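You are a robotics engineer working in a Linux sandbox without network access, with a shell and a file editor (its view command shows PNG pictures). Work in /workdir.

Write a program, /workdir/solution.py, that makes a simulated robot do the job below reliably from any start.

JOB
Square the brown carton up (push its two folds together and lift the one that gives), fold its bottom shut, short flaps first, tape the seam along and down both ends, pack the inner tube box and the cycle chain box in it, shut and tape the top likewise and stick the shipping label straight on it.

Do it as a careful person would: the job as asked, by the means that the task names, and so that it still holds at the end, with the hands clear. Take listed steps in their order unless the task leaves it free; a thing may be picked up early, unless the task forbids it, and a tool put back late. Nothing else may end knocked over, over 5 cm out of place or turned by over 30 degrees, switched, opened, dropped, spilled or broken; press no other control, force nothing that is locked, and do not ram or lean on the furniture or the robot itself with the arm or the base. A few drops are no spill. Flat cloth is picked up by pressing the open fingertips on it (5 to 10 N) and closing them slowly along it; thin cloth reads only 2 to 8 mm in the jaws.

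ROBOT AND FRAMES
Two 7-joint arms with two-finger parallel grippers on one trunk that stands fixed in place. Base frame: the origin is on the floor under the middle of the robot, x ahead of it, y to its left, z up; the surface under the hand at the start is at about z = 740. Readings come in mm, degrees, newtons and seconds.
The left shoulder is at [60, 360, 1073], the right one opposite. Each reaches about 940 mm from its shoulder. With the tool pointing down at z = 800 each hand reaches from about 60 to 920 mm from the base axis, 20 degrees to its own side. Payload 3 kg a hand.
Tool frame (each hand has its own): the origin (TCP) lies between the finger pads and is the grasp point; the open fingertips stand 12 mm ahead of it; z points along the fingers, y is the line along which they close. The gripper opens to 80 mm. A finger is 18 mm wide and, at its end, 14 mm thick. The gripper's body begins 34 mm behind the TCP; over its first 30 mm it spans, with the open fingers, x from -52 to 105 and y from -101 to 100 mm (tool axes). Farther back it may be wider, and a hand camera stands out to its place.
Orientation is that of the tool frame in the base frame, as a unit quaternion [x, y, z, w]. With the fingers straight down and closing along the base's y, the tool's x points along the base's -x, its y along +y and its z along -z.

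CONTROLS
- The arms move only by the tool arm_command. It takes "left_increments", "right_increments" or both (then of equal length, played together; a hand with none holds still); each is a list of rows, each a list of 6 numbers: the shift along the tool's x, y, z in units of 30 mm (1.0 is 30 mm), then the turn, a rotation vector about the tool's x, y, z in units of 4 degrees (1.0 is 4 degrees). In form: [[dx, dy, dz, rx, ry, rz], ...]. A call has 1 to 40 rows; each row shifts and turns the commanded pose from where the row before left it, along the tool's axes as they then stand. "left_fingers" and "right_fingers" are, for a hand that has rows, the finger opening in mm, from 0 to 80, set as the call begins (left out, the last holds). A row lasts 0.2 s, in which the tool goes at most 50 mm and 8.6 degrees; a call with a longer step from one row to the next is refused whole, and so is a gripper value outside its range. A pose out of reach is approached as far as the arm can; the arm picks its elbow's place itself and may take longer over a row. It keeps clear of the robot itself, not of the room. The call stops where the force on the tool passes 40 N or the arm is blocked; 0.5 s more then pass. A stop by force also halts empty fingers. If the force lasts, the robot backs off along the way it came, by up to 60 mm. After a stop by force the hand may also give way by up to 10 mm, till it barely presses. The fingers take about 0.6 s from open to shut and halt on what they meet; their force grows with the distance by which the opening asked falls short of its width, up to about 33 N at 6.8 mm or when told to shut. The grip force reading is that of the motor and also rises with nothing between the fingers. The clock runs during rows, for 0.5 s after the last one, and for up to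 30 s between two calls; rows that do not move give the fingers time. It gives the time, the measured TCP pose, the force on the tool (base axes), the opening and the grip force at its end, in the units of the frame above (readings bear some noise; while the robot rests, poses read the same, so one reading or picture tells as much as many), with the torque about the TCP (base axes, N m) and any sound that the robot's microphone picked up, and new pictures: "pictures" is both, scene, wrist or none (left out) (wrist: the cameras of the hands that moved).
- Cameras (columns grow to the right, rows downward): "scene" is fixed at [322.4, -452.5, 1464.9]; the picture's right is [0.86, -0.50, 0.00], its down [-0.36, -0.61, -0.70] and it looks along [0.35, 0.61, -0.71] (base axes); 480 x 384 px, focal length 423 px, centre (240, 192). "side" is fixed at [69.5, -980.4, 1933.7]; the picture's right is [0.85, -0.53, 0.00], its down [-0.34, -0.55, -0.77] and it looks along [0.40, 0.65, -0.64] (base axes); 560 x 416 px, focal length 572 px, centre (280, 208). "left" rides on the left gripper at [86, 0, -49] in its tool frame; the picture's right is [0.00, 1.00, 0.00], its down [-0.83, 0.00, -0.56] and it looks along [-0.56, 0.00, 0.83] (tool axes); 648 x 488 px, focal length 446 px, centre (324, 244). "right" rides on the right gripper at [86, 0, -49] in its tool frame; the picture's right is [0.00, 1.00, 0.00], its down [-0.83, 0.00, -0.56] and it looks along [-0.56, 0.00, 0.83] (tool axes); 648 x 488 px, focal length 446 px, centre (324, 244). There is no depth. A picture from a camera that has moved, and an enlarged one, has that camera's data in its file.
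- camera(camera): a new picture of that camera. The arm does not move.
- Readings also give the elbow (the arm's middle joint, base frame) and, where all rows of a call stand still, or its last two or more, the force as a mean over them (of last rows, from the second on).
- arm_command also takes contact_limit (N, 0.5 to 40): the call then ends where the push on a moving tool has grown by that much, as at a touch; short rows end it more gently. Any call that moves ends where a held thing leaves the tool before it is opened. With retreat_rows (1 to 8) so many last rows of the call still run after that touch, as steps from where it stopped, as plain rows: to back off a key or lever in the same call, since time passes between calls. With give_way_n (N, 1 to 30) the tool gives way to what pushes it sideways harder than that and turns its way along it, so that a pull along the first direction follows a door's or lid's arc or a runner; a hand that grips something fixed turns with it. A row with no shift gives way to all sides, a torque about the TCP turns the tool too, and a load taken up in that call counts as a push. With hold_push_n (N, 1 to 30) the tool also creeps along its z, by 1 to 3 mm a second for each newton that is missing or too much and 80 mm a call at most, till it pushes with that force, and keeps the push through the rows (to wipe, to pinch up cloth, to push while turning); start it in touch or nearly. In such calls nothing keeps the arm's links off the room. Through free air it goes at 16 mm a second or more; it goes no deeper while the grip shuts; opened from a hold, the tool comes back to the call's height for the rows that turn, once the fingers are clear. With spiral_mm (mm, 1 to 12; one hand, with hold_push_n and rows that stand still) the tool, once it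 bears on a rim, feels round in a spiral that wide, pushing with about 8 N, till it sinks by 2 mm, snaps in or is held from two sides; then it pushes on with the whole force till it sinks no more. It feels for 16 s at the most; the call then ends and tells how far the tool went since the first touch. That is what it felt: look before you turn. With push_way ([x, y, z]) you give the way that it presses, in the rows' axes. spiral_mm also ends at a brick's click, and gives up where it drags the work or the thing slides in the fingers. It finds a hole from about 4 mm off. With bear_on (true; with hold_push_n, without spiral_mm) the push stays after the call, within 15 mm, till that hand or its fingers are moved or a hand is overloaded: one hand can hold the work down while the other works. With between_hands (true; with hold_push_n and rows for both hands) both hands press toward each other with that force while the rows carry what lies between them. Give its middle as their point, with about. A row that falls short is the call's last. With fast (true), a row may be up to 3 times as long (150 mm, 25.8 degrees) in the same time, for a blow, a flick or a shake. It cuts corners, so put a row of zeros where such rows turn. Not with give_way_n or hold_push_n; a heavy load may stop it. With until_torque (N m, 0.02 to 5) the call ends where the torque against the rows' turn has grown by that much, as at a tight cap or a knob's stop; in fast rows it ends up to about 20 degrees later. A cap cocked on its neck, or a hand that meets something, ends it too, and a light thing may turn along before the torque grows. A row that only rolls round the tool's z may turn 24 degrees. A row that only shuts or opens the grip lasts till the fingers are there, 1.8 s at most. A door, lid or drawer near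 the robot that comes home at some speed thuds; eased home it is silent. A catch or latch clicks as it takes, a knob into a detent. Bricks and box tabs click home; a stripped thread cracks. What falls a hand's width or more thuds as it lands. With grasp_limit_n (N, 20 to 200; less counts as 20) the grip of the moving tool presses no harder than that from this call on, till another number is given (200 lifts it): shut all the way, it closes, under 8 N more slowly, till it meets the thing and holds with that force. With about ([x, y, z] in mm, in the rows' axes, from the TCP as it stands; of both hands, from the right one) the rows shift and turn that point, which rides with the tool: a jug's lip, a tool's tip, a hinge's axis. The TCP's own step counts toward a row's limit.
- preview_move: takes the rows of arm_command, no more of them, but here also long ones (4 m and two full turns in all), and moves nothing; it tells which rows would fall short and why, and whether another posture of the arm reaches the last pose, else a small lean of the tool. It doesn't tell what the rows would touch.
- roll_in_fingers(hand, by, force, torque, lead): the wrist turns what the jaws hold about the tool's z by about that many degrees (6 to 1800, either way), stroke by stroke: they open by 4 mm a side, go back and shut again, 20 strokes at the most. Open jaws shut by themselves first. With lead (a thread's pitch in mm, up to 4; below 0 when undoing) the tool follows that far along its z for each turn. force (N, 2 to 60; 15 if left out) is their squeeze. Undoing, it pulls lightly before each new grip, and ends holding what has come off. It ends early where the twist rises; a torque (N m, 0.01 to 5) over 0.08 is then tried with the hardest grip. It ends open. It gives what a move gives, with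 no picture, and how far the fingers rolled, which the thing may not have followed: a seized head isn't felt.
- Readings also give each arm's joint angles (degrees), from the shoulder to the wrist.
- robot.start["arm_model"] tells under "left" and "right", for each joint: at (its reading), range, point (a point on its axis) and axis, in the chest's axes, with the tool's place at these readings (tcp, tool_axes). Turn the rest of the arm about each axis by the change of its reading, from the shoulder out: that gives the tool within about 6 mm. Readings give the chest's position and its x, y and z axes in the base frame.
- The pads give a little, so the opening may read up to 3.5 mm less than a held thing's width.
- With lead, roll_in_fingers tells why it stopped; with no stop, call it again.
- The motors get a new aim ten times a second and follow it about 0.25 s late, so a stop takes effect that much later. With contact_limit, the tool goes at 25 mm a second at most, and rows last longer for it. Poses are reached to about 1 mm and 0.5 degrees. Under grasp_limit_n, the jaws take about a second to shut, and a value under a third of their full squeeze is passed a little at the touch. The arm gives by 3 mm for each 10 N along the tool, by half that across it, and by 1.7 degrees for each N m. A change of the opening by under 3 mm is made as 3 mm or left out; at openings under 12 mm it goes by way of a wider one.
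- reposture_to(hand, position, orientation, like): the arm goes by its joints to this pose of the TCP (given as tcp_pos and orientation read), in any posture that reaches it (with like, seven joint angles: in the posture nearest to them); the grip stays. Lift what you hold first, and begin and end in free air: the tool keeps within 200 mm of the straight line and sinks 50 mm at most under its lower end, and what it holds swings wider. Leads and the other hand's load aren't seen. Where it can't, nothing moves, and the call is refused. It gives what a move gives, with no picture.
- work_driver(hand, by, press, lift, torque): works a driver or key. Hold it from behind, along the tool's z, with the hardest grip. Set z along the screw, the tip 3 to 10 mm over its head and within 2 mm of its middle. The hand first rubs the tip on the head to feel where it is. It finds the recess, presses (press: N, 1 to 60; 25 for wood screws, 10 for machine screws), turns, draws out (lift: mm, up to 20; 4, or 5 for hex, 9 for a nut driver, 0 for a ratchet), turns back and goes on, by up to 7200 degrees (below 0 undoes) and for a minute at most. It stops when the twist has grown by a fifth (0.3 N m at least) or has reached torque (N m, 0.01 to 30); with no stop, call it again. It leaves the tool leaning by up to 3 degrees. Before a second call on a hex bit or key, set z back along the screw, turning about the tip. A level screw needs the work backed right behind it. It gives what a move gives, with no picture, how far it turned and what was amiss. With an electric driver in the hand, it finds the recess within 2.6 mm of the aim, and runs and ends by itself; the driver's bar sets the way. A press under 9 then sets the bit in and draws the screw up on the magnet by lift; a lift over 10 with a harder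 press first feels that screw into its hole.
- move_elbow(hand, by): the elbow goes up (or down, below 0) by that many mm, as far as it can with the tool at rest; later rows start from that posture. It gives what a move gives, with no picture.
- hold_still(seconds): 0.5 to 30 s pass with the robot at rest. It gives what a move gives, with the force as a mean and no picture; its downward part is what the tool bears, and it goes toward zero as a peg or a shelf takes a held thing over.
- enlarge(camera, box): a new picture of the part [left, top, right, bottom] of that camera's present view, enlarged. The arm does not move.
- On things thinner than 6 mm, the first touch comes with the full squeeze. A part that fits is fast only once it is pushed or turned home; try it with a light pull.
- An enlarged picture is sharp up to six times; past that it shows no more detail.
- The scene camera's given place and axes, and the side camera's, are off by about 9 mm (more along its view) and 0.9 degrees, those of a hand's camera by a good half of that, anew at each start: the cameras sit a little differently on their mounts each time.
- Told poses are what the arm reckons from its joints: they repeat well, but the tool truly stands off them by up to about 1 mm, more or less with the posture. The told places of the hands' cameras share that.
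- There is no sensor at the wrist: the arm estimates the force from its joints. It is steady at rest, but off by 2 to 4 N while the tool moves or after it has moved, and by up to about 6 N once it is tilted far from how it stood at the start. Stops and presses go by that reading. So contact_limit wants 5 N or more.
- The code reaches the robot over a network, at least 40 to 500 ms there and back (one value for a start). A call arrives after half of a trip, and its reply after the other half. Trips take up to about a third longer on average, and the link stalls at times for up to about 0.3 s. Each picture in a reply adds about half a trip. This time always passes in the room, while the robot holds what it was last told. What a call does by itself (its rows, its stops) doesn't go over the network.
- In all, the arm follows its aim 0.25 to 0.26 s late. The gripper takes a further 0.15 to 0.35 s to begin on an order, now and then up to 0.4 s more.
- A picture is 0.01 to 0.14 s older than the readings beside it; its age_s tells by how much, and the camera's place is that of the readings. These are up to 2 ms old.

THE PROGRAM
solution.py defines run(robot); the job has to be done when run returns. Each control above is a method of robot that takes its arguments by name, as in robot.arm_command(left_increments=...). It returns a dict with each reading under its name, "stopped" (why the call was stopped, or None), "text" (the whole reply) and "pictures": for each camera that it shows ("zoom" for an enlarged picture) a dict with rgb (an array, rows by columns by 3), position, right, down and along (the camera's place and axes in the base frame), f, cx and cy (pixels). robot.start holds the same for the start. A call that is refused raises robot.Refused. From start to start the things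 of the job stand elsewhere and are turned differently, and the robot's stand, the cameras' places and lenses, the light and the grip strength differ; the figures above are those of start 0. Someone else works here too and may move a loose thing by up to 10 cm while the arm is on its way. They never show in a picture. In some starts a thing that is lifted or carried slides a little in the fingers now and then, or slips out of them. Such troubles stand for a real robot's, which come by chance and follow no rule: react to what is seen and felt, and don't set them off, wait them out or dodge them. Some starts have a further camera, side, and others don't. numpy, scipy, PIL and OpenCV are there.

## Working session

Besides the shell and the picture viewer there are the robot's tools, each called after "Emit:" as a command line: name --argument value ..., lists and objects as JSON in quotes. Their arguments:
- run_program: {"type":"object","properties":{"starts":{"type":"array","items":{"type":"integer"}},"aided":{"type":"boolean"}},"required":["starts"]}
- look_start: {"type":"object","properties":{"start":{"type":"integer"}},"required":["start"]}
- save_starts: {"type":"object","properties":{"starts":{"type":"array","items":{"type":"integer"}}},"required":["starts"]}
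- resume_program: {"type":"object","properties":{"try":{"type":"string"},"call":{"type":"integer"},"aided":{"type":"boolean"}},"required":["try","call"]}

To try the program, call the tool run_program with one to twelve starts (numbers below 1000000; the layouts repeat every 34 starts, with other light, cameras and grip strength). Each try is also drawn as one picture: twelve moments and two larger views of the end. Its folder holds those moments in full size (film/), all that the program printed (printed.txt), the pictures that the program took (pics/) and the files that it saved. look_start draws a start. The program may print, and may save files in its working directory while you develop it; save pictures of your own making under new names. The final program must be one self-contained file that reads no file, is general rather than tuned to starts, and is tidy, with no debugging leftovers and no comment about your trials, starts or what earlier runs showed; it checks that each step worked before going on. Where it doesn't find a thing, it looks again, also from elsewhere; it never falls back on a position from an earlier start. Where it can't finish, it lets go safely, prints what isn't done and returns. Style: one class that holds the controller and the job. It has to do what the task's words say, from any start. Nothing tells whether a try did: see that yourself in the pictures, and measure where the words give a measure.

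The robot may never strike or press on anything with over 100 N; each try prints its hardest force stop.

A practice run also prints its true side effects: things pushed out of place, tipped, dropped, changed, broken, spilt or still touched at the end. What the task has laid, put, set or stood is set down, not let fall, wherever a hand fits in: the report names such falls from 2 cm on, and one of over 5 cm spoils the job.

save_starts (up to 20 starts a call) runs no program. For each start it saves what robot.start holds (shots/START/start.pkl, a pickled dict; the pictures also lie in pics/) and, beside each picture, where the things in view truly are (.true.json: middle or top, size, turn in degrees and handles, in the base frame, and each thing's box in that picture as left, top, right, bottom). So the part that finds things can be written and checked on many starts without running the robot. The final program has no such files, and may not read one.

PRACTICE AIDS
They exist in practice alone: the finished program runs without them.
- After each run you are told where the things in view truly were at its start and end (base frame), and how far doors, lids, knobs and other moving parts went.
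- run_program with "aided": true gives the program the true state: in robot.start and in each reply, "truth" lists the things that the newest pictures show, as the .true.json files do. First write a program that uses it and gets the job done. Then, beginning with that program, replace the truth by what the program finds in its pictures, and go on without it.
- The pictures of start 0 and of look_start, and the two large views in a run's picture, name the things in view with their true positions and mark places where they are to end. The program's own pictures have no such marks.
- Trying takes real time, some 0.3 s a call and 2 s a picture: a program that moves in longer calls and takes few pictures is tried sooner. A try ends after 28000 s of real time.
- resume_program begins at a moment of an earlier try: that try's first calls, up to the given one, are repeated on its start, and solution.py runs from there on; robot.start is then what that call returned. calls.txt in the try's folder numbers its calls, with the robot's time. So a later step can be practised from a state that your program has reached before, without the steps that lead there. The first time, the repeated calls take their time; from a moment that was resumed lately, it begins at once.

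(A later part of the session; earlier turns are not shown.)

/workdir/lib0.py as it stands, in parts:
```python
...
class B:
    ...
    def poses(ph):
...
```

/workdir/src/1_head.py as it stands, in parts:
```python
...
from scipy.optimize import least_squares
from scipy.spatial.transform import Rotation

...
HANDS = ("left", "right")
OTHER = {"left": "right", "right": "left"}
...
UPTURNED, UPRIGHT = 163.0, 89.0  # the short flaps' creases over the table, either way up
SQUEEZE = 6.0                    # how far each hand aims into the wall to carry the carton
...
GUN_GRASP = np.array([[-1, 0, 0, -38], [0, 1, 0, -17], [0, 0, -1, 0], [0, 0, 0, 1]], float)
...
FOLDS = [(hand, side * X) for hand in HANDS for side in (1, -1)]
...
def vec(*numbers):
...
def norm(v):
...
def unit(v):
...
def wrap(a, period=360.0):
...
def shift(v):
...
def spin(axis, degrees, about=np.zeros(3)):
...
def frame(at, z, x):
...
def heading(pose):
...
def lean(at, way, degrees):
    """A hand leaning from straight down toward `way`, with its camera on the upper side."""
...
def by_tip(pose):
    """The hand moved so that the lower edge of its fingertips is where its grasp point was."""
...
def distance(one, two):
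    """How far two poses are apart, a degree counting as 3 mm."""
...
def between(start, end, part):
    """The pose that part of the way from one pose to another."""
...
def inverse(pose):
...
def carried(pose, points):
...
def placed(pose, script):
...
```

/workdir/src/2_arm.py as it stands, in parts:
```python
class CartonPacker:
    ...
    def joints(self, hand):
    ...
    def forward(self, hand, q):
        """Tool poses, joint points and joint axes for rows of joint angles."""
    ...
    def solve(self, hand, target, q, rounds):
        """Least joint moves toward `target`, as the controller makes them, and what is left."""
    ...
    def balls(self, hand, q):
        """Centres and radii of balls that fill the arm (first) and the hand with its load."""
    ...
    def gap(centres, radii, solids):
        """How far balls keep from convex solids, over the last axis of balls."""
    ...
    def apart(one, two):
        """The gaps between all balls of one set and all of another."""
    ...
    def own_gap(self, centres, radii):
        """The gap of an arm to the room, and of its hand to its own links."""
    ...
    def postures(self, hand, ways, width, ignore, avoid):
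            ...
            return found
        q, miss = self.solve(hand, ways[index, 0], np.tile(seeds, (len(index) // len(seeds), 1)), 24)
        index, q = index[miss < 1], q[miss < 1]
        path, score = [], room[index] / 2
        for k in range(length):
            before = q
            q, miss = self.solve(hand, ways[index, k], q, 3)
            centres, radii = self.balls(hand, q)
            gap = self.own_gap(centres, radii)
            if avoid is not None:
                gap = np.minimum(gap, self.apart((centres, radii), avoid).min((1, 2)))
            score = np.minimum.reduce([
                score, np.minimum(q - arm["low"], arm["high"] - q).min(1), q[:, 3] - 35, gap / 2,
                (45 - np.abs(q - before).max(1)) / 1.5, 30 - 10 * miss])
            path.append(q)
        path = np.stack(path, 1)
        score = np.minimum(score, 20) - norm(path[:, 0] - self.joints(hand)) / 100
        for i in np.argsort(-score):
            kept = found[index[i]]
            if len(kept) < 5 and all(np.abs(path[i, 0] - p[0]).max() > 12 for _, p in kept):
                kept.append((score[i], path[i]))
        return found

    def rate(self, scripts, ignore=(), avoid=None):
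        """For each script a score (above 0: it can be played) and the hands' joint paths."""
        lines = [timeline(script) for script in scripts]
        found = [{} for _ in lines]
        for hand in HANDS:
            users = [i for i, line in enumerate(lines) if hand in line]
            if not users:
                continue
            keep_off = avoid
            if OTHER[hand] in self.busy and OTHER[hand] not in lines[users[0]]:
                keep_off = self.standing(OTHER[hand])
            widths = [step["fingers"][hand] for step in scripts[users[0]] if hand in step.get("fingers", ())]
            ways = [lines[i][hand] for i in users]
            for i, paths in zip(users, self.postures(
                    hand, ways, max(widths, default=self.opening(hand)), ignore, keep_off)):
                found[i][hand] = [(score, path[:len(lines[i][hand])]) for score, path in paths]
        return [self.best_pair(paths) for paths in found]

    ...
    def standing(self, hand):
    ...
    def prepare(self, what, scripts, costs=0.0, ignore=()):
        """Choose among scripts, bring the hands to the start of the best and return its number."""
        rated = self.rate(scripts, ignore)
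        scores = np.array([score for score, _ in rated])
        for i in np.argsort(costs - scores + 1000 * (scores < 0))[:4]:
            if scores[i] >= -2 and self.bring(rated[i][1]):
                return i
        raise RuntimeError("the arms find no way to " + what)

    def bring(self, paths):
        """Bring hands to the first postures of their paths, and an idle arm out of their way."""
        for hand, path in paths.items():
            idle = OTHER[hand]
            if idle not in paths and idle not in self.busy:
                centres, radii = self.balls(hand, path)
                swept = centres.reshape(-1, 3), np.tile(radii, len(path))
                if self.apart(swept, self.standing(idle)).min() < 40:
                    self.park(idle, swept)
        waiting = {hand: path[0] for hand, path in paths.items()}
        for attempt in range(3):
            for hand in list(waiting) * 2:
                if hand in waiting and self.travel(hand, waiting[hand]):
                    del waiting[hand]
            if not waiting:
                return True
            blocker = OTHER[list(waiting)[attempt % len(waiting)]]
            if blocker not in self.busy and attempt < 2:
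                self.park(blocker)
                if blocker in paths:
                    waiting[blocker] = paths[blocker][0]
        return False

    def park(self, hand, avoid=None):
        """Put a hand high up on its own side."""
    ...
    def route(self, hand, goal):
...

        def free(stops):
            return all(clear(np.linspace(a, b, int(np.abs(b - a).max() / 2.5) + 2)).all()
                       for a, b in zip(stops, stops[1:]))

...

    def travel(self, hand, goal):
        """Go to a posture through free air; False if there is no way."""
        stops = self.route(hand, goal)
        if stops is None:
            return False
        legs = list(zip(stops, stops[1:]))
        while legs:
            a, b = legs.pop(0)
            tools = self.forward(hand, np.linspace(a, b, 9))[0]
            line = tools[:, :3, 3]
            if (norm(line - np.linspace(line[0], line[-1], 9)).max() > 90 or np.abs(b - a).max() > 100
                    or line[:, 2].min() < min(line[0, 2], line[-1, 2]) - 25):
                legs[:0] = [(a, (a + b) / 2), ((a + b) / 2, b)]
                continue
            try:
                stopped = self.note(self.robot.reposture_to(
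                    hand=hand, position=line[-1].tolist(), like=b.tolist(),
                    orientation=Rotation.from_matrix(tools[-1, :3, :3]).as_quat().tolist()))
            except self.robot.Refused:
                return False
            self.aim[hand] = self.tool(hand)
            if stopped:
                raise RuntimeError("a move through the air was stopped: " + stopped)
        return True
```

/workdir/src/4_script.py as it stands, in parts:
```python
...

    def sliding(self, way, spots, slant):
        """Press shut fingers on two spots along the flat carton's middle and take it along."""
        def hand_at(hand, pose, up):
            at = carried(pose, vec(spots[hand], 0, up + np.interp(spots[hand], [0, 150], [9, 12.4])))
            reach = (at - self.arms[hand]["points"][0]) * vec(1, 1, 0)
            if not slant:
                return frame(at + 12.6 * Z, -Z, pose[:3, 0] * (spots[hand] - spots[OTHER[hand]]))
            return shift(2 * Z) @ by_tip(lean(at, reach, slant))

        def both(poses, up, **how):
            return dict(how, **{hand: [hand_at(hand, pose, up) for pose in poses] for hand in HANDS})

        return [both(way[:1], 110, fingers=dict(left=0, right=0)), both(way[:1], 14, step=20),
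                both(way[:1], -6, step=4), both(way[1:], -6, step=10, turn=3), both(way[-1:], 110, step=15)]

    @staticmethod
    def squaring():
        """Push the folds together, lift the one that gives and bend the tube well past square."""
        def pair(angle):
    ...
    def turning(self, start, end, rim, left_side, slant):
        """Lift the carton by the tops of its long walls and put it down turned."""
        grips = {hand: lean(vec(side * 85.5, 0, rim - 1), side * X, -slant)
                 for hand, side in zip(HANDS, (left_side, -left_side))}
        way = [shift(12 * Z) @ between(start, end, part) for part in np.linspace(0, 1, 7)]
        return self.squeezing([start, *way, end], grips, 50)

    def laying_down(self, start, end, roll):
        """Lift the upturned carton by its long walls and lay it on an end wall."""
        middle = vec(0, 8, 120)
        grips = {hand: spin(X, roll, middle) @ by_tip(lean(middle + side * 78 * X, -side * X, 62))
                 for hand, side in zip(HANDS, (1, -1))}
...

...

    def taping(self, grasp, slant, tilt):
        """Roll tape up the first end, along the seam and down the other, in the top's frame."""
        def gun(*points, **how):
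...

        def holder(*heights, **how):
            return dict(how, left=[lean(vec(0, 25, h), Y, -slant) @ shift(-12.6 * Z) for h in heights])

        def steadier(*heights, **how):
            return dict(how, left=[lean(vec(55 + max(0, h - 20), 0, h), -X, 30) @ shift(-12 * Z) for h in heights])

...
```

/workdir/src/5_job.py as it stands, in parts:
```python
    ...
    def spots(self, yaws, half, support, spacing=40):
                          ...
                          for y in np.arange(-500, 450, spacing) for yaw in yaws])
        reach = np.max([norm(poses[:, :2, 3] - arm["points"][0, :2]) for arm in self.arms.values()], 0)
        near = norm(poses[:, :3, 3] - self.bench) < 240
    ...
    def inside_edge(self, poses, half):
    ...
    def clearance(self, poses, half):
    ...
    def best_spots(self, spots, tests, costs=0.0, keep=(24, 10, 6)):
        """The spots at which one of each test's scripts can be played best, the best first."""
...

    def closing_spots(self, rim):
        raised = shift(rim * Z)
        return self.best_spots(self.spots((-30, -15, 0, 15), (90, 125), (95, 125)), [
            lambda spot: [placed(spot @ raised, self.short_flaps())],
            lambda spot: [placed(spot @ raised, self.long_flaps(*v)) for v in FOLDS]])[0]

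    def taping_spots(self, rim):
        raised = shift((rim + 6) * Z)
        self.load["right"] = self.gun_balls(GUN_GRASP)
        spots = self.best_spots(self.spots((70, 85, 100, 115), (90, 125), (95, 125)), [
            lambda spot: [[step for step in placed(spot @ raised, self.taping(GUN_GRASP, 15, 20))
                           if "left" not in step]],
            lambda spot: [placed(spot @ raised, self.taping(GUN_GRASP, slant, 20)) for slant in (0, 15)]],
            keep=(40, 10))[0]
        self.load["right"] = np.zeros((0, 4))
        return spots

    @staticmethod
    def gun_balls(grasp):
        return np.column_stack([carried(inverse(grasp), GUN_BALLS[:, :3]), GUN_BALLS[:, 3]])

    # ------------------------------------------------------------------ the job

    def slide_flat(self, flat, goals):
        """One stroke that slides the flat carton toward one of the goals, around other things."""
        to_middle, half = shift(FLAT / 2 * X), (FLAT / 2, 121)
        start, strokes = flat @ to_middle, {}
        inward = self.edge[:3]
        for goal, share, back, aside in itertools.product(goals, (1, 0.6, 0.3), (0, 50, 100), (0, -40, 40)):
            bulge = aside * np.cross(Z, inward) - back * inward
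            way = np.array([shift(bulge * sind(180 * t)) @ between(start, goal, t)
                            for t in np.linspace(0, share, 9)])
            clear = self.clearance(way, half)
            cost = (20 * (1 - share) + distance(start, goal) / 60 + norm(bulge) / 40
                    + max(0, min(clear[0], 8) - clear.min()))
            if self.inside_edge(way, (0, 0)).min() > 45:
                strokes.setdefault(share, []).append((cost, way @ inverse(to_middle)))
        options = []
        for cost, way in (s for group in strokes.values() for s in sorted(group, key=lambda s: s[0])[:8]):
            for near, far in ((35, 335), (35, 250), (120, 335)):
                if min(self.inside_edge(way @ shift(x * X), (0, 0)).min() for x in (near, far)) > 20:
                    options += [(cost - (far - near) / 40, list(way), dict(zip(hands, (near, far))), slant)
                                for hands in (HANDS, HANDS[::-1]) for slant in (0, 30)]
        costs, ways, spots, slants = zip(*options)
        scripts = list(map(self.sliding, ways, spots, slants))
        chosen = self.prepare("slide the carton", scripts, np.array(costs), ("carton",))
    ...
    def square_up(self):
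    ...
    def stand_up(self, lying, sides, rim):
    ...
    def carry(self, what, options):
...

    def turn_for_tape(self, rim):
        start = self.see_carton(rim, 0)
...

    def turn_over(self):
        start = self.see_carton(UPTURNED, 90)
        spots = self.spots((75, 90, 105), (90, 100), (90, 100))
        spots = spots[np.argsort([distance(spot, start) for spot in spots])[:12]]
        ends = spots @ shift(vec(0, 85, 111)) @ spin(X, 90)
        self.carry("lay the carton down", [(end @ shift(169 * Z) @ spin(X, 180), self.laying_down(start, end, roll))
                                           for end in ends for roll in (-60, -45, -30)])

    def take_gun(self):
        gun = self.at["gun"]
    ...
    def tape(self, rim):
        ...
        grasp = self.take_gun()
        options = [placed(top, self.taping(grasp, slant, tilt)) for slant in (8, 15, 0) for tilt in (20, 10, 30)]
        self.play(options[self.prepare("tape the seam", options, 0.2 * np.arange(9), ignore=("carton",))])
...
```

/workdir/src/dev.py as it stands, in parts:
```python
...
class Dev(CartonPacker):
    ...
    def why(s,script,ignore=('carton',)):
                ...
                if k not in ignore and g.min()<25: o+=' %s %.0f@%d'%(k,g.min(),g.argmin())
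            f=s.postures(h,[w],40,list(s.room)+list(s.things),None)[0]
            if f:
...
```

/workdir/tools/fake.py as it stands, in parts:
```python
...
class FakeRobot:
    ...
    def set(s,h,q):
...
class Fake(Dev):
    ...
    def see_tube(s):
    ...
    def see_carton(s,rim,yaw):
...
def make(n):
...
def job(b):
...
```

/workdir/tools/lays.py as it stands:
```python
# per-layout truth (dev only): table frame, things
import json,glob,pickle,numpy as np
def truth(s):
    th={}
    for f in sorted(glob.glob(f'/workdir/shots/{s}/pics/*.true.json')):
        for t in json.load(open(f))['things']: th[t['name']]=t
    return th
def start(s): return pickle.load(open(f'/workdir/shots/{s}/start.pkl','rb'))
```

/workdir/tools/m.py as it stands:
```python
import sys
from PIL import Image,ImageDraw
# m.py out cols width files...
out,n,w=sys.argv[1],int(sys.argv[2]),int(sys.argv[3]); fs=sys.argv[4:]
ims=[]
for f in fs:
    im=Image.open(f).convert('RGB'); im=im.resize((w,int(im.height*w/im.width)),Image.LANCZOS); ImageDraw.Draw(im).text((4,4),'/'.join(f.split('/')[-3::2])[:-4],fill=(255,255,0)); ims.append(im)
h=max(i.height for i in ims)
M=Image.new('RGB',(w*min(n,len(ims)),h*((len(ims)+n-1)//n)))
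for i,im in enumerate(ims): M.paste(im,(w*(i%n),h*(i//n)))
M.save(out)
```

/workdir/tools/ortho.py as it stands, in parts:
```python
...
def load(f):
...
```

```bash
cd /workdir && python3 - <<'E'
p='src/4_script.py'; s=open(p).read()
a=s.index('    def sliding'); b=s.index('    @staticmethod\n    def squaring')
s=s[:a]+'''    def sliding(self, way, spots, slant):
        """Press fingers on spots along the flat carton's middle and take it along."""
        def hand_at(hand, pose, up):
            at = carried(pose, vec(spots[hand], 0, up + np.interp(spots[hand], [0, 150], [9, 12.4])))
            if len(spots) == 1:
                return frame(at + 12.6 * Z, -Z, -pose[:3, 1] * np.sign(pose[0, 1]))
            if not slant:
                return frame(at + 12.6 * Z, -Z, pose[:3, 0] * (spots[hand] - spots[OTHER[hand]]))
            return shift(2 * Z) @ by_tip(lean(at, (at - self.arms[hand]["points"][0]) * vec(1, 1, 0), slant))

        def press(poses, up, **how):
            return dict(how, **{hand: [hand_at(hand, pose, up) for pose in poses] for hand in spots})

        return [press(way[:1], 110, fingers=dict.fromkeys(spots, 80 if len(spots) == 1 else 0)),
                press(way[:1], 14, step=20), press(way[:1], -6, step=4), press(way[1:], -6, step=10, turn=3),
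                press(way[-1:], 110, step=15)]

'''+s[b:]
a=s.index('    @staticmethod\n    def squeezing'); b=s.index('    def laying_down')
s=s[:a]+'''    @staticmethod
    def squeezing(way, grips, outward, width):
        """Take the carton between both hands, carry it through the poses `way` and let go.

        `grips` tells each hand's pose where it touches and `outward` the left hand's way off
        the carton, both in the carton's frame."""
        def both(poses, out, up=0, **how):
            return dict(how, **{hand: [shift(up * Z) @ pose @ shift(side * out * outward) @ grips[hand]
                                       for pose in poses] for hand, side in zip(HANDS, (1, -1))})

        clear = 18 + 14 * (abs(outward[1]) > 0.1)
        return [both(way[:1], clear, 100, fingers=dict(left=width, right=width)), both(way[:1], clear, step=15),
                both(way[:1], -SQUEEZE, step=4), both(way[1:-1], -SQUEEZE, step=12, turn=4),
                both(way[-1:], -SQUEEZE, step=4), both(way[-1:], clear, step=5), both(way[-1:], clear, 100, step=15)]

    def turning(self, start, end, rim, corner):
        """Take two opposite corners of the carton between the fingers and put it down turned."""
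        outward = unit(corner)
        at = corner * vec(76, 111, 0) - outward * 9.5
        grips = {hand: frame(side * at + (rim - 4) * Z, -Z, side * outward) for hand, side in zip(HANDS, (1, -1))}
        way = [shift(12 * Z) @ between(start, end, part) for part in np.linspace(0, 1, 7)]
        return self.squeezing([start, *way, end], grips, unit(at), 36)

'''+s[b:]
s=s.replace("return self.squeezing([start, *way, end], grips, 50)","return self.squeezing([start, *way, end], grips, X, 50)")
open(p,'w').write(s)
p='src/5_job.py'; s=open(p).read()
a=s.index('    def turn_for_tape'); b=s.index('    def turn_over')
s=s[:a]+'''    def turns(self, start, spots, rim):
        return [(spot, self.turning(start, spot @ spin(Z, turn), rim, vec(side, 1, 0)))
                for spot in spots for turn, side in ((0, 1), (180, -1))]

    def turn_for_tape(self, rim):
        self.carry("turn the carton", self.turns(self.see_carton(rim, 0), self.taping_spots(rim), rim))

'''+s[b:]
s=s.replace('''        raised = shift(rim * Z)
        return self.best_spots(self.spots((-30, -15, 0, 15)''','''        raised, later = shift(rim * Z), self.taping_spots(rim)[:3]
        return self.best_spots(self.spots((-15, 0, 15, 30)''').replace('''for v in FOLDS]])[0]''','''for v in FOLDS],
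            lambda spot: [script for _, script in self.turns(spot, later, rim)]], keep=(30, 16, 6))[0]''')
s=s.replace('''                    + max(0, min(clear[0], 8) - clear.min()))''','''                    + max(0, min(clear[0], 8) - clear.min()))''')
s=s.replace('''        costs, ways, spots, slants = zip(*options)
''','''        for goal, hand in itertools.product(goals, HANDS):
            way = np.array([shift(t * (goal - start)[:3, 3]) @ start for t in (0, 0.5, 1)])
            clear = self.clearance(way, half)
            options.append((max(0, min(clear[0], 8) - clear.min()) + distance(start, goal) / 60
                            + 30 * abs(wrap(heading(goal) - heading(start))) * 3 / distance(start, goal),
                            list(way @ inverse(to_middle)), {hand: 220}, 0))
        costs, ways, spots, slants = zip(*options)
''')
open(p,'w').write(s)
E
cat > /tmp/d.py <<'E'
import sys; sys.argv=sys.argv[:1]; sys.path.insert(0,'/workdir/tools')
from fake import *
b=make(25); b.square_up()
r0=b.route
def route(h,g):
    r=r0(h,g); print(h,np.round(b.joints(h)),np.round(g),r is not None and len(r), b.apart(b.standing(h),b.standing(OTHER[h])).min()); return r
b.route=route
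try: b.stand_up(b.see_tube(),(1,),UPTURNED)
except RuntimeError: pass
print(b.log)
E
python3 /tmp/d.py | cut -c1-200 | head -24
```

```text
 flat(137,-473|-82) slid:12 flat(191,-475|-136) squa:19right [-22. -70.  62. 148.  56.  86. -38.] [-55. -72. 127.  86. -20.  97.  34.] False 202.42135360801893
right [-22. -70.  62. 148.  56.  86. -38.] [-55. -72. 127.  86. -20.  97.  34.] False 202.42135360801893
left [ -28.    7.   45.  125.   -0.   53. -119.] [-44. -68.  23. 132.  23. 112. -25.] 2 202.42135360801893
right [-22. -70.  62. 148.  56.  86. -38.] [-55. -72. 127.  86. -20.  97.  34.] False 97.43801199063569
right [-22. -70.  62. 148.  56.  86. -38.] [-55. -72. 127.  86. -20.  97.  34.] False 97.43801199063569
left [-44. -68.  23. 132.  23. 112. -25.] [-44. -68.  23. 132.  23. 112. -25.] 2 97.43801199063569
right [-22. -70.  62. 148.  56.  86. -38.] [-55. -72. 127.  86. -20.  97.  34.] False 97.43801199084072
right [-22. -70.  62. 148.  56.  86. -38.] [-55. -72. 127.  86. -20.  97.  34.] False 97.43801199084072
right [-22. -70.  62. 148.  56.  86. -38.] [-55. -72. 127.  86. -20.  97.  34.] False 97.43801199084072
right [-22. -70.  62. 148.  56.  86. -38.] [-55. -72. 127.  86. -20.  97.  34.] False 97.43801199084072
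left [-44. -68.  23. 132.  23. 112. -25.] [-44. -68.  23. 132.  23. 112. -25.] 2 97.43801199084072
right [-22. -70.  62. 148.  56.  86. -38.] [-55. -72. 127.  86. -20.  97.  34.] False 97.43801199094378
right [-22. -70.  62. 148.  56.  86. -38.] [-55. -72. 127.  86. -20.  97.  34.] False 97.43801199094378
left [-44. -68.  23. 132.  23. 112. -25.] [-44. -68.  23. 132.  23. 112. -25.] 2 97.43801199094378
right [-22. -70.  62. 148.  56.  86. -38.] [-55. -72. 127.  86. -20.  97.  34.] False 97.43801199100474
right [-22. -70.  62. 148.  56.  86. -38.] [-55. -72. 127.  86. -20.  97.  34.] False 97.43801199100474
right [-22. -70.  62. 148.  56.  86. -38.] [-55. -72. 127.  86. -20.  97.  34.] False 97.43801199100474
right [-22. -70.  62. 148.  56.  86. -38.] [-55. -72. 127.  86. -20.  97.  34.] False 97.43801199100474
left [-44. -68.  23. 132.  23. 112. -25.] [-44. -68.  23. 132.  23. 112. -25.] 2 97.43801199100474
right [-22. -70.  62. 148.  56.  86. -38.] [-55. -72. 127.  86. -20.  97.  34.] False 97.43801199104576
right [-22. -70.  62. 148.  56.  86. -38.] [-55. -72. 127.  86. -20.  97.  34.] False 97.43801199104576
left [-44. -68.  23. 132.  23. 112. -25.] [-44. -68.  23. 132.  23. 112. -25.] 2 97.43801199104576
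right [-22. -70.  62. 148.  56.  86. -38.] [-55. -72. 127.  86. -20.  97.  34.] False 97.43801199107415
right [-22. -70.  62. 148.  56.  86. -38.] [-55. -72. 127.  86. -20.  97.  34.] False 97.43801199107415
```

```bash
cd /workdir && python3 - <<'E'
p='src/2_arm.py'; s=open(p).read()
a=s.index('        def free(stops):'); b=s.index('    def travel(')
s=s[:a]+'''        def free(a, b):
            return clear(np.linspace(a, b, int(np.abs(b - a).max() / 2.5) + 2)).all()

        if at_goal[3] < -3:
            return None
        if free(start, goal):
            return [start, goal]
        ends = np.array([start, goal])
        raised = [self.solve(hand, shift(up * Z) @ self.forward(hand, ends)[0], ends, 8)[0] for up in (70, 150, 260)]
        line = np.linspace(*raised[-1], 300)
        stops = np.vstack([*raised, line[::30], line + self.random.randn(300, 7) * self.random.uniform(5, 40, (300, 1))])
        stops = np.clip(stops, arm["low"] + 6, arm["high"] - 6)
        stops = np.vstack([ends, stops[clear(stops)]])
        lengths, checked = norm(stops[:, None] - stops) + 15, set()
        for _ in range(500):
            before, chain = dijkstra(lengths, indices=1, return_predecessors=True)[1], [0]
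            while before[chain[-1]] >= 0:
                chain.append(before[chain[-1]])
            if chain[-1] != 1:
                break
            for i, j in zip(chain, chain[1:]):
                if (i, j) not in checked and not free(stops[i], stops[j]):
                    lengths[i, j] = lengths[j, i] = 0
                    break
                checked.add((i, j))
            else:
                return list(stops[chain])
        return None

'''+s[b:]
s=s.replace('''        stops = self.route(hand, goal)
''','''        if np.abs(goal - self.joints(hand)).max() < 0.3:
            return True
        stops = self.route(hand, goal)
''')
open(p,'w').write(s)
p='src/1_head.py'; s=open(p).read()
s=s.replace("from scipy.spatial","from scipy.sparse.csgraph import dijkstra\nfrom scipy.spatial")
open(p,'w').write(s)
E
timeout 575 python3 tools/fake.py 25 30 12 14 24 27 29 2 11 20 22 28 32 33 8 9 2>&1 | cut -c1-330 | sed 's/take:[0-9]* //g; s/put:[0-9]*//g; s/fold:/f/g; s/flat//g'
```

```text
25 #20 14s (137,-473|-82) slid:12 (191,-475|-136) squa:19FAILED stand the carton up [19.  19.  19.  18.  11.5]
    right: | arm 19 q2 23@0/16 own 79@0 miss 0 !! the arms find no way to stand the carton up
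30 #37 16s (232,-439|-17) slid:13 (147,-442|-56) slid:1 (217,-497|-148) squa:10FAILED stand the carton up [18.9 18.6 17.9 17.6 13.1]
    right: | arm 19 q2 20@0/16 own 76@0 miss 0 !! the arms find no way to stand the carton up
12 #231 24s (175,-459|-147) slid:20 (73,-461|-147) slid:15 (90,-478|-136) squa:6 stan:19 (169,-455|15) f18 f4 turn:0 (169,-399|70) tape:1  lay:19 up  stan:18 (169,-455|15) f19 f5 turn:1 (169,-399|70) tape:7FAILED put the tape gun back [17.3]
    right: | arm 17 q4 22@5/6 own 200@0 miss 0 !! the arms find no way to put the tape gun back
14 #216 21s (253,-415|-125) slid:20 (107,-461|-125) squa:6 stan:19 (169,-455|15) f19 f5 turn:0 (169,-399|70) tape:1  lay:19 up  stan:18 (169,-455|15) f19 f5 turn:1 (169,-399|70) tape:6FAILED put the tape gun back [17.3]
    right: | arm 17 q4 22@5/6 own 200@0 miss 0 !! the arms find no way to put the tape gun back
24 #83 8s (240,-402|-58) slid:11 (90,-481|-136) squa:2 stan:18 (169,-413|0) f19 f3 turn:4 (141,-441|115) take:15FAILED tape the seam [-99. -99. -99. -99. -99.]
    left: | no posture
    right: | no posture !! the arms find no way to tape the seam
27 #82 8s (271,-435|-127) slid:19 (107,-464|-127) squa:-1 stan:18 (169,-413|0) f19 f4 turn:4 (141,-441|115) take:15FAILED tape the seam [-99. -99. -99. -99. -99.]
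    left: | no posture
    right: | no posture !! the arms find no way to tape the seam
29 #229 19s (209,-488|-105) slid:14 (72,-496|-136) squa:2 stan:19 (168,-456|15) f18 f5 turn:0 (168,-399|70) tape:1  lay:19 up  stan:18 (168,-456|15) f19 f5 turn:1 (168,-399|70) tape:7FAILED put the tape gun back [17.3]
    right: | arm 17 q4 22@5/6 own 200@0 miss 0 !! the arms find no way to put the tape gun back
2 #224 26s (246,-436|-10) slid:16 (161,-487|-48) slid:13 (209,-523|-136) squa:15 stan:19 (185,-515|-15) f19 f17 turn:19 (145,-515|85) tape:19  lay:18 up  stan:19 (105,-515|0) f20 f13 turn:19 (225,-475|70) tape:8 
11 #210 23s (183,-510|-64) slid:12 (183,-475|-124) squa:18 stan:19 (135,-515|-15) f19 f17 turn:19 (175,-515|70) tape:10  lay:10 up  stan:19 (135,-475|0) f20 f13 turn:19 (175,-475|70) tape:8 
20 #208 23s (144,-490|-83) slid:20 (87,-497|-88) squa:8 stan:17 (135,-545|15) f19 f17 turn:19 (175,-545|70) tape:16  lay:14 up  stan:19 (135,-545|-15) f18 f13 turn:19 (175,-465|70) tape:12 
22 #209 24s (219,-460|-93) slid:20 (87,-497|-93) squa:6 stan:15 (135,-505|15) f19 f17 turn:19 (175,-545|70) tape:16  lay:14 up  stan:19 (175,-505|-15) f18 f13 turn:19 (175,-425|70) tape:8 
28 #216 21s (291,-501|-105) slid:6 (209,-523|-136) squa:14 stan:19 (225,-555|15) f19 f17 turn:19 (145,-555|85) tape:17  lay:16 up  stan:18 (225,-475|-15) f16 f10 turn:18 (145,-555|85) tape:12 
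32 #206 26s (187,-482|-99) slid:20 (183,-497|-124) squa:18 stan:19 (135,-505|-15) f19 f17 turn:19 (175,-505|70) tape:14  lay:10 up  stan:19 (135,-465|0) f20 f13 turn:19 (175,-505|70) tape:12 
33 #215 26s (304,-432|-83) slid:11 (209,-475|-136) squa:19 stan:19 (185,-515|-15) f19 f17 turn:19 (145,-515|85) tape:19  lay:18 up  stan:19 (105,-515|0) f20 f13 turn:19 (225,-475|70) tape:8 
8 #206 29s (173,-425|-56) slid:12 (235,-473|-136) squa:18 stan:19 (235,-465|-15) f19 f17 turn:19 (195,-465|85) tape:18  lay:18 up  stan:19 (195,-465|0) f18 f13 turn:19 (155,-545|100) tape:6 
9 #216 27s (203,-455|-90) slid:11 (187,-475|-136) squa:20 stan:19 (235,-515|-15) f19 f17 turn:19 (195,-515|85) tape:19  lay:17 up  stan:19 (235,-475|15) f16 f13 turn:19 (155,-595|100) tape:6 
```

```bash
cd /workdir && cat > /tmp/d.py <<'E'
import sys; sys.argv=sys.argv[:1]; sys.path.insert(0,'/workdir/tools')
from fake import *
for n in (25,12):
  b=make(n)
  r0=b.route; cnt=[0]
  def route(h,g):
    r=r0(h,g)
    if r is None and cnt[0]<3:
        cnt[0]+=1
        print(b.log[-30:],h,np.round(b.joints(h)),np.round(g))
        for q in (b.joints(h),g):
            c,rr=b.balls(h,q[None]); print('  tcp',b.forward(h,q[None])[0][0,:3,3],'own',b.own_gap(c,rr),'other',b.apart((c,rr),b.standing(OTHER[h])).min(),{k:int(b.gap(c[:,6:],rr[6:],[p])[0]) for k,p in {**b.room,**b.things}.items() if b.gap(c[:,6:],rr[6:],[p])[0]<40})
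    return r
  b.route=route
  try: job(b)
  except RuntimeError: pass
E
python3 /tmp/d.py | cut -c1-200 | head -24
```

```text
(no output)
```

```bash
cd /workdir && sed -i 's/^from fake import \*/from fake import *\nimport functools; print=functools.partial(print,file=sys.stderr)/' /tmp/d.py && python3 /tmp/d.py 2>&1 | cut -c1-200 | head -24
```

```text
12 flat(191,-475|-136) squa:19 right [-22. -70.  62. 148.  56.  86. -38.] [-55. -72. 127.  86. -20.  97.  34.]
  tcp [ 290.7  -69.2 1032.9] own [191.3] other 202.42135360801893 {}
  tcp [281.4 153.2 890. ] own [84.5] other -57.01279091574794 {}
12 flat(191,-475|-136) squa:19 right [-22. -70.  62. 148.  56.  86. -38.] [-55. -72. 127.  86. -20.  97.  34.]
  tcp [ 290.7  -69.2 1032.9] own [191.3] other 202.42135360801893 {}
  tcp [281.4 153.2 890. ] own [84.5] other -57.01279091574794 {}
12 flat(191,-475|-136) squa:19 right [-22. -70.  62. 148.  56.  86. -38.] [-55. -72. 127.  86. -20.  97.  34.]
  tcp [ 290.7  -69.2 1032.9] own [191.3] other 97.43801199063569 {}
  tcp [281.4 153.2 890. ] own [84.5] other -57.01279091574794 {}
47) slid:20 flat(73,-461|-147) left [ 23.  -6.   6. 124.   1.  62.  28.] [  12.   54.   33.   85.  -55.   24. -147.]
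  tcp [ 512.5  113.6 1084.6] own [134.5] other 193.1271416121408 {}
  tcp [ 664.4 -154.6  874.8] own [148.2] other -21.671235650237467 {}
1 (169,-399|70) take:18 tape:7 right [-115.   50.  121.  163.   91.   37.   -2.] [  74.   71. -107.  150.   66.   82.  -37.]
  tcp [ 438.  -182.8 1090.6] own [200.] other 127.6080180774949 {'carton': -1}
  tcp [ 397.  -543.6  969. ] own [200.] other 179.7918619006606 {}
1 (169,-399|70) take:18 tape:7 right [-115.   50.  121.  163.   91.   37.   -2.] [  74.   71. -107.  150.   66.   82.  -37.]
  tcp [ 438.  -182.8 1090.6] own [200.] other 127.6080180774949 {'carton': -1}
  tcp [ 397.  -543.6  969. ] own [200.] other 179.7918619006606 {}
```

```bash
cd /workdir && python3 - <<'E'
p='src/2_arm.py'; s=open(p).read()
s=s.replace('''            gap = self.own_gap(centres, radii)
            if avoid is not None:
                gap = np.minimum(gap, self.apart((centres, radii), avoid).min((1, 2)))
''','''            gap = np.minimum(self.own_gap(centres, radii), self.apart((centres, radii), avoid).min((1, 2)))
''')
s=s.replace('''            keep_off = avoid
''','''            keep_off = avoid or (self.arms[OTHER[hand]]["points"][:1], vec(170))
''')
s=s.replace('''        score = np.minimum(score, 20) - norm(path[:, 0] - self.joints(hand)) / 100
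''','''        twisted = np.maximum(0, np.abs(path[:, 0, [0, 2]]) - 85).sum(1)
        score = np.minimum(score, 20) - (norm(path[:, 0] - self.joints(hand)) / 100 + twisted / 15) * np.clip(
            score / 12, 0.1, 1)
''')
a=s.index('        rated = self.rate(scripts, ignore)\n        scores'); b=s.index('    def bring(')
s=s[:a]+'''        for attempt in range(2):
            rated = self.rate(scripts, ignore)
            scores = np.array([score for score, _ in rated])
            order = [i for i in np.argsort(costs - scores + 1000 * (scores < 0)) if scores[i] > -2]
            for i in order[:4]:
                if self.bring(rated[i][1]):
                    return i
            if not order or attempt:
                raise RuntimeError("the arms find no way to " + what)
            for hand in set(HANDS) - self.busy:
                self.park(hand)

'''+s[b:]
s=s.replace("for hand in set(HANDS) - self.busy:","for hand in sorted(set(HANDS) - self.busy):")
open(p,'w').write(s)

p='src/4_script.py'; s=open(p).read()
s=s.replace("def taping(self, grasp, slant, tilt):","def taping(self, grasp, hold_at, slant, tilt):")
s=s.replace("lean(vec(0, 25, h), Y, -slant)","lean(vec(0, hold_at, h), Y, -slant)")
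s=s.replace("lean(vec(55 + max(0, h - 20), 0, h), -X, 30)","lean(vec(55 + max(0, h - 20), hold_at / 4, h), -X, 30)")
open(p,'w').write(s)

p='src/5_job.py'; s=open(p).read()
s=s.replace('''        reach = np.max([norm''','''        short = 1 - self.inside_edge(poses, support)
        poses[:, :3, 3] += np.outer(np.where(short < spacing, np.maximum(short, 0), 0), self.edge[:3])
        reach = np.max([norm''')
s=s.replace("(90, 125), (95, 125))","(90, 125), (85, 120))")
s=s.replace("self.spots((70, 85, 100, 115)","self.spots((55, 70, 85, 100, 115)")
s=s.replace("self.taping(GUN_GRASP, 15, 20)","self.taping(GUN_GRASP, 25, 15, 20)")
s=s.replace('''self.taping(GUN_GRASP, slant, 20)) for slant in (0, 15)]],
            keep=(40, 10))[0]''','''self.taping(GUN_GRASP, *hold, 20)) for hold in HOLDS]],
            self.far_left(spots), keep=(40, 10))[0]''')
s=s.replace('''        spots = self.best_spots(self.spots((55, 70, 85, 100, 115), (90, 125), (85, 120)), [''','''        spots = self.spots((55, 70, 85, 100, 115), (90, 125), (85, 120))
        spots = self.best_spots(spots, [''')
s=s.replace('''    def closing_spots''','''    def far_left(self, spots):
        return np.maximum(0, norm(spots[:, :2, 3] - self.arms["left"]["points"][0, :2]) - 720) / 8

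    def closing_spots''')
s=s.replace('''self.taping(grasp, slant, tilt)) for slant in (8, 15, 0) for tilt in (20, 10, 30)]''','''self.taping(grasp, *hold, tilt)) for hold in HOLDS for tilt in (20, 10, 30)]''')
open(p,'w').write(s)
p='src/1_head.py'; s=open(p).read()
s=s.replace("FOLDS =","HOLDS = [(25, 10), (25, 0), (70, 25)]\nFOLDS =")
open(p,'w').write(s)
E
timeout 575 python3 tools/fake.py 25 30 12 14 24 27 29 9 2>&1 | cut -c1-330 | sed 's/take:[0-9]* //g; s/put:[0-9]*//g; s/fold:/f/g; s/flat//g'
```

```text
multiprocessing.pool.RemoteTraceback: 
"""
Traceback (most recent call last):
  File "<string>", line 981, in prepare
  File "<string>", line 447, in prepare
RuntimeError: the arms find no way to lay the carton down

During handling of the above exception, another exception occurred:

Traceback (most recent call last):
  File "/workdir/tools/fake.py", line 57, in one
    try: job(b)
         ~~~^^^
  File "/workdir/tools/fake.py", line 53, in job
    b.turn_over(); b.log+=' up '; b.stand_up(b.see_tube(),(1,-1),UPRIGHT)
    ~~~~~~~~~~~^^
  File "<string>", line 908, in turn_over
  File "<string>", line 882, in carry
  File "/workdir/tools/fake.py", line 38, in prepare
    with contextlib.redirect_stdout(f): i=Dev.prepare(s,what,*a,**k)
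                                          ~~~~~~~~~~~^^^^^^^^^^^^^^^
  File "<string>", line 982, in prepare
  File "<string>", line 993, in why
  File "<string>", line 387, in postures
  File "<string>", line 350, in apart
TypeError: 'NoneType' object is not subscriptable
"""

The above exception was the direct cause of the following exception:

Traceback (most recent call last):
  File "/workdir/tools/fake.py", line 62, in <module>
    for r in Pool(2).imap(one,[int(a) for a in sys.argv[1:]] or range(34)): print(r,flush=True)
             ~~~~~~~~~~~~^^^^^^^^^^^^^^^^^^^^^^^^^^^^^^^^^^^^^^^^^^^^^^^^^
TypeError: 'NoneType' object is not subscriptable
```

```bash
cd /workdir && sed -i "s/list(s.room)+list(s.things),None)/list(s.room)+list(s.things),(np.zeros((1,3)),vec(0)))/" src/dev.py && python3 - <<'E'
p='/workdir/src/5_job.py'; s=open(p).read()
s=s.replace('''        spots = self.spots((75, 90, 105), (90, 100), (90, 100))
        spots = spots[np.argsort([distance(spot, start) for spot in spots])[:12]]''','''        spots = self.spots((70, 90, 110), (90, 100), (85, 92), 50)
        spots = spots[np.argsort([distance(spot, start) for spot in spots])[:30]]''')
open(p,'w').write(s)
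E
timeout 575 python3 tools/fake.py 25 30 12 14 24 27 29 9 2>&1 | cut -c1-330 | sed 's/take:[0-9]* //g; s/put:[0-9]*//g; s/fold:/f/g; s/flat//g'
```

```text
25 #108 20s (137,-473|-82) slid:12 (191,-475|-136) squa:18 stan:7 (335,-555|-15) f20 f17 turn:19 (134,-435|100) tape:10 FAILED lay the carton down [-99. -99. -99. -99. -99.]
    left: | arm -1845 q6 0@8/17 own -173@6 miss 112
    right: | arm 18 q5 21@3/17 own 187@2 miss 0
    pair 99 (np.int64(0), np.int64(16), np.int64(16)) !! the arms find no way to lay the carton down
30 #219 36s (232,-439|-17) slid:7 (119,-497|-96) slid:11 (217,-497|-148) squa:9 stan:12 (345,-505|-15) f20 f17 turn:19 (225,-465|115) tape:5  lay:4 up  stan:18 (225,-465|0) f16 f9 turn:12 (225,-465|100) tape:6 
12 #232 28s (175,-459|-147) slid:20 (73,-461|-147) slid:15 (90,-478|-136) squa:6 stan:19 (147,-371|15) f19 f15 turn:15 (146,-399|70) tape:5  lay:18 up  stan:18 (147,-371|15) f19 f12 turn:16 (146,-399|70) tape:6 
14 #221 27s (253,-415|-125) slid:20 (107,-461|-125) squa:7 stan:18 (147,-399|15) f19 f12 turn:18 (146,-371|70) tape:4  lay:18 up  stan:18 (147,-371|15) f20 f13 turn:15 (169,-399|70) tape:8 
24 #223 22s (240,-402|-58) slid:12 (96,-481|-124) squa:7 stan:13 (147,-356|15) f19 f4 turn:15 (148,-413|85) tape:6  lay:19 up  stan:7 (147,-356|15) f19 f4 turn:12 (148,-441|85) tape:6 
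27 #63 11s (271,-435|-127) slid:17 (96,-481|-127) squa:6 stan:14 (146,-470|0) f19 f8FAILED turn the carton [-99. -99. -99. -99. -99.]
    left: | no posture
    right: | arm 19 q4 22@2/19 own 181@18 miss 0 !! the arms find no way to turn the carton
29 #232 25s (209,-488|-105) slid:14 (96,-496|-124) squa:2 stan:18 (147,-399|15) f19 f13 turn:17 (146,-399|70) tape:5  lay:18 up  stan:8 (147,-399|15) f19 f12 turn:18 (146,-399|70) tape:6 
9 #208 34s (203,-455|-90) slid:12 (185,-475|-136) squa:20 stan:17 (115,-475|0) f20 f17 turn:19 (195,-515|85) tape:19  lay:19 up  stan:18 (195,-475|-15) f16 f13 turn:19 (195,-515|85) tape:12 
```

```bash
cd /workdir && python3 - <<'E'
p='/workdir/src/4_script.py'; s=open(p).read()
s=s.replace("def turning(self, start, end, rim, corner):","def turning(self, start, end, rim, corner, slant):")
s=s.replace('''        way = [shift(12 * Z) @ between(start, end, part) for part in np.linspace(0, 1, 7)]''','''        grips["left"] = shift(-slant / 3 * Z) @ grips["left"] @ spin(X, -slant)
        way = [shift(12 * Z) @ between(start, end, part) for part in np.linspace(0, 1, 7)]''')
s=s.replace('''    def laying_down(self, start, end, roll):
        """Lift the upturned carton by its long walls and lay it on an end wall."""
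''','''    def laying_down(self, start, spot, roll):
        """Lift the upturned carton by its long walls and lay it on an end wall, around `spot`."""
        end = spot @ shift(vec(0, 85, 111)) @ spin(X, 90)
''').replace("        return self.squeezing([start, *way, end], grips, X, 50)","        return end @ shift(169 * Z) @ spin(X, 180), self.squeezing([start, *way, end], grips, X, 50)")
open(p,'w').write(s)
p='/workdir/src/5_job.py'; s=open(p).read()
s=s.replace('''rim, vec(side, 1, 0)))
                for spot in spots for turn, side in ((0, 1), (180, -1))]''','''rim, vec(side, 1, 0), slant))
                for spot in spots for turn, side, slant in ((0, 1, 0), (180, -1, 0), (0, 1, 20))]''')
a=s.index('        ends = spots @ shift(vec(0, 85'); b=s.index('    def take_gun')
s=s[:a]+'''        self.carry("lay the carton down",
                   [self.laying_down(start, spot, roll) for spot in spots for roll in (-60, -45, -30)])

'''+s[b:]
a=s.index('    def taping_spots'); b=s.index('    @staticmethod\n    def gun_balls')
s=s[:a]+'''    def taping_spots(self, rim):
        raised = shift((rim + 6) * Z)
        spots = self.spots((55, 70, 85, 100, 115), (90, 125), (85, 120))
        if rim == UPTURNED:
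            rated = self.rate([self.laying_down(spot, spot, -45)[1] for spot in spots], ("carton",))
            spots = spots[[score > 2 for score, _ in rated]]
        self.load["right"] = self.gun_balls(GUN_GRASP)
        spots = self.best_spots(spots, [
            lambda spot: [[step for step in placed(spot @ raised, self.taping(GUN_GRASP, 25, 15, 20))
                           if "left" not in step]],
            lambda spot: [placed(spot @ raised, self.taping(GUN_GRASP, *hold, 20)) for hold in HOLDS]],
            self.far_left(spots), keep=(40, 10))[0]
        self.load["right"] = np.zeros((0, 4))
        return spots

'''+s[b:]
open(p,'w').write(s)
E
timeout 575 python3 tools/fake.py 25 30 27 24 2>&1 | cut -c1-330 | sed 's/take:[0-9]* //g; s/put:[0-9]*//g; s/fold:/f/g; s/flat//g'
python3 - <<'E'
import sys; sys.argv=sys.argv[:1]; sys.path.insert(0,'/workdir/tools')
from fake import *
b=make(9); s=b.turning(np.eye(4),spin(Z,90),89,vec(1,1,0),20); print(s[2]['left'][0])
E
tools/build.py
```

```text
25 #209 35s (137,-473|-82) slid:12 (191,-475|-136) squa:18 stan:7 (335,-555|-15) f20 f17 turn:19 (255,-555|85) tape:12  lay:17 up  stan:18 (215,-475|-15) f18 f12 turn:16 (175,-475|100) tape:12 
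30 #224 39s (232,-439|-17) slid:7 (119,-497|-96) slid:11 (217,-497|-148) squa:9 stan:12 (345,-505|-15) f20 f17 turn:19 (265,-465|100) tape:9  lay:15 up  stan:18 (265,-465|-15) f15 f11 turn:19 (225,-425|100) tape:11 
27 #221 23s (271,-435|-127) slid:17 (96,-481|-127) squa:6 stan:14 (146,-470|0) f19 f8 turn:18 (148,-385|85) tape:7  lay:19 up  stan:5 (146,-470|0) f19 f13 turn:18 (148,-385|85) tape:7 
24 #219 22s (240,-402|-58) slid:12 (96,-481|-124) squa:7 stan:12 (146,-470|0) f19 f8 turn:17 (148,-413|85) tape:6  lay:19 up  stan:7 (146,-526|0) f13 f12 turn:14 (148,-441|85) tape:6 
[[ 0.7  0.7  0.2 66. ]
 [ 0.7 -0.7 -0.2 99.3]
 [ 0.   0.3 -0.9 78.3]
 [ 0.   0.   0.   1. ]]
```

Emit:
run_program --starts '[9]' --aided true

```text
start 9: the program ran to its end; ended at 100 s after 33 calls; force stops 1, the hardest at 48 N; side effects: spares carton back bottom is still touched; picture: runs/051_start9/film.png
truly, at the start (base frame, mm): brown carton middle [578.0, 195.0, 742.0], turned -90.0 degrees; inner tube box middle [561.0, 505.0, 764.0], turned -116.0 degrees; brown carton inside top [538.0, 195.0, 818.0], turned -90.0 degrees; cycle chain box middle [463.0, 425.0, 756.0], turned -95.0 degrees; shipping label middle [683.0, 435.0, 815.0], turned -90.0 degrees; brown carton back bottom flap middle [494.0, 45.0, 751.0], turned to 0.0 degrees (shut 90.0, open 0.0); brown carton back wall middle [578.0, 45.0, 751.0], turned to 178.0 degrees (shut 90.0, open 0.0); brown carton front bottom flap middle [494.0, 195.0, 742.0], turned to 0.0 degrees (shut 90.0, open 0.0); brown carton left bottom flap middle [498.0, 230.0, 748.0], turned to 0.0 degrees (shut 90.0, open 0.0); brown carton left wall middle [578.0, 230.0, 748.0], turned to 2.0 degrees (shut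 90.0, open 0.0); brown carton back top flap middle [662.0, 45.0, 751.0], turned to 0.0 degrees (shut 90.0, open 0.0); brown carton front top flap middle [662.0, 195.0, 742.0], turned to 0.0 degrees (shut 90.0, open 0.0); red tape gun middle [602.0, -183.0, 769.0], turned 5.0 degrees; brown carton left top flap middle [658.0, 230.0, 748.0], turned to 0.0 degrees (shut 90.0, open 0.0)
truly, at the end (base frame, mm): brown carton middle [416.0, 104.0, 868.0], turned -90.0 degrees; inner tube box middle [561.0, 505.0, 764.0], turned -116.0 degrees; brown carton inside top [493.0, 106.0, 906.0], turned -90.0 degrees; cycle chain box middle [463.0, 425.0, 756.0], turned -95.0 degrees; shipping label middle [683.0, 435.0, 815.0], turned -90.0 degrees; brown carton back bottom flap middle [568.0, 81.0, 951.0], turned to 0.5 degrees (shut 90.0, open 0.0); brown carton back wall middle [567.0, 76.0, 868.0], turned to 100.4 degrees (shut 90.0, open 0.0); brown carton right bottom flap middle [491.0, -17.0, 954.0], turned to -0.2 degrees (shut 90.0, open 0.0); brown carton left bottom flap middle [494.0, 207.0, 941.0], turned to 0.0 degrees (shut 90.0, open 0.0); brown carton front bottom flap middle [417.0, 109.0, 951.0], turned to 0.0 degrees (shut 90.0, open 0.0); brown carton left wall middle [493.0, 202.0, 861.0], turned to 79.6 degrees (shut 90.0, open 0.0); brown carton right wall middle [490.0, -21.0, 875.0], turned to 79.6 degrees (shut 90.0, open 0.0); brown carton back top flap middle [565.0, 71.0, 784.0], turned to 1.3 degrees (shut 90.0, open 0.0); brown carton left top flap middle [492.0, 197.0, 781.0], turned to 0.0 degrees (shut 90.0, open 0.0); brown carton right top flap middle [489.0, -26.0, 795.0], turned to 0.0 degrees (shut 90.0, open 0.0); brown carton front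 top flap middle [415.0, 99.0, 784.0], turned to 0.5 degrees (shut 90.0, open 0.0)
truly, parts that move: brown carton back bottom flap turns from 90 (shut) to 0 (open) degrees: 0 at the start, -1.6 to 0.6 on the way, 0.5 at the end; brown carton back wall turns from 90 (shut) to 0 (open) degrees: 178 at the start, 45 to 178 on the way, 100.4 at the end; brown carton front bottom flap turns from 90 (shut) to 0 (open) degrees: 0 at the start, 0 to 0.1 on the way, 0 at the end; brown carton left bottom flap turns from 90 (shut) to 0 (open) degrees: 0 at the start, 0 to 0 on the way, 0 at the end; brown carton left wall turns from 90 (shut) to 0 (open) degrees: 2 at the start, 2 to 135 on the way, 79.6 at the end; brown carton back top flap turns from 90 (shut) to 0 (open) degrees: 0 at the start, 0 to 1.3 on the way, 1.3 at the end; brown carton front top flap turns from 90 (shut) to 0 (open) degrees: 0 at the start, -0.1 to 0.5 on the way, 0.5 at the end; brown carton left top flap turns from 90 (shut) to 0 (open) degrees: 0 at the start, 0 to 0 on the way, 0 at the end
  slide the carton: option 20/296 score 11.5 cpu 1.9 #7
  square the carton: option 0/1 score 20.0 cpu 0.1 #15
    C [489.0, 26.0, 742.0] -136.0 0 Kbf=0 Ktf=0 Kw=97 lbf=0 ltf=0 lw=83 rbf=0 rtf=0 rw=83
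== squared call 23 t66 cpu7
  stand the carton up: option 25/48 score 17.4 cpu 0.4 #27
  File "solution.py", line 888, in carry
    self.play(scripts[chosen])
    ~~~~~~~~~^^^^^^^^^^^^^^^^^
  File "solution.py", line 978, in play
    s.move(**st)
    ~~~~~~^^^^^^
  File "solution.py", line 261, in move
    raise RuntimeError("a move fell short: %s" % (stopped or "out of reach"))
RuntimeError: a move fell short: stopped in row 5 (left hand): the force on the tool passed its limit at 48 N (the readings are from after the stop); the commanded pose is now the measured one

 #32 L [568  96 988] F[0 0 3] o3 R [ 388  -69 1032] F[ 2 -2  0] o40 
tion: [0.3, -0.3, 1073.0]
chest axes: [[1.0, 0.0, -0.0002], [0.0, 1.0, 0.0003], [0.0002, -0.0003, 1.0]]
stops so far: 1, the hardest at 48 N
stopped in row 5 (left hand): the force on the tool passed its limit at 48 N (the readings are from after the stop); the commanded pose is now the measured one
```

```bash
cd /workdir && ls runs/051_start9/film/ runs/051_start9 | head -40; python3 tools/m.py v/b.png 3 520 $(ls runs/051_start9/film/*.png | sed -n '8,13p'); sed -n 24,33p runs/051_start9/calls.txt
```

```text
runs/051_start9:
calls.txt
ck_squared.pkl
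film
film.png
pics
printed.txt
solution.py

runs/051_start9/film/:
00_0s.png
01_9s.png
02_21s.png
03_28s.png
04_34s.png
05_48s.png
06_55s.png
07_67s.png
08_79s.png
09_84s.png
10_98s.png
11_100s.png
24 79.1 s reposture_to
25 82.1 s reposture_to
26 84.4 s reposture_to
27 85.9 s arm_command
28 88.1 s arm_command
29 90.6 s arm_command
30 97.8 s arm_command
31 99.7 s arm_command
32 100.0 s camera
```

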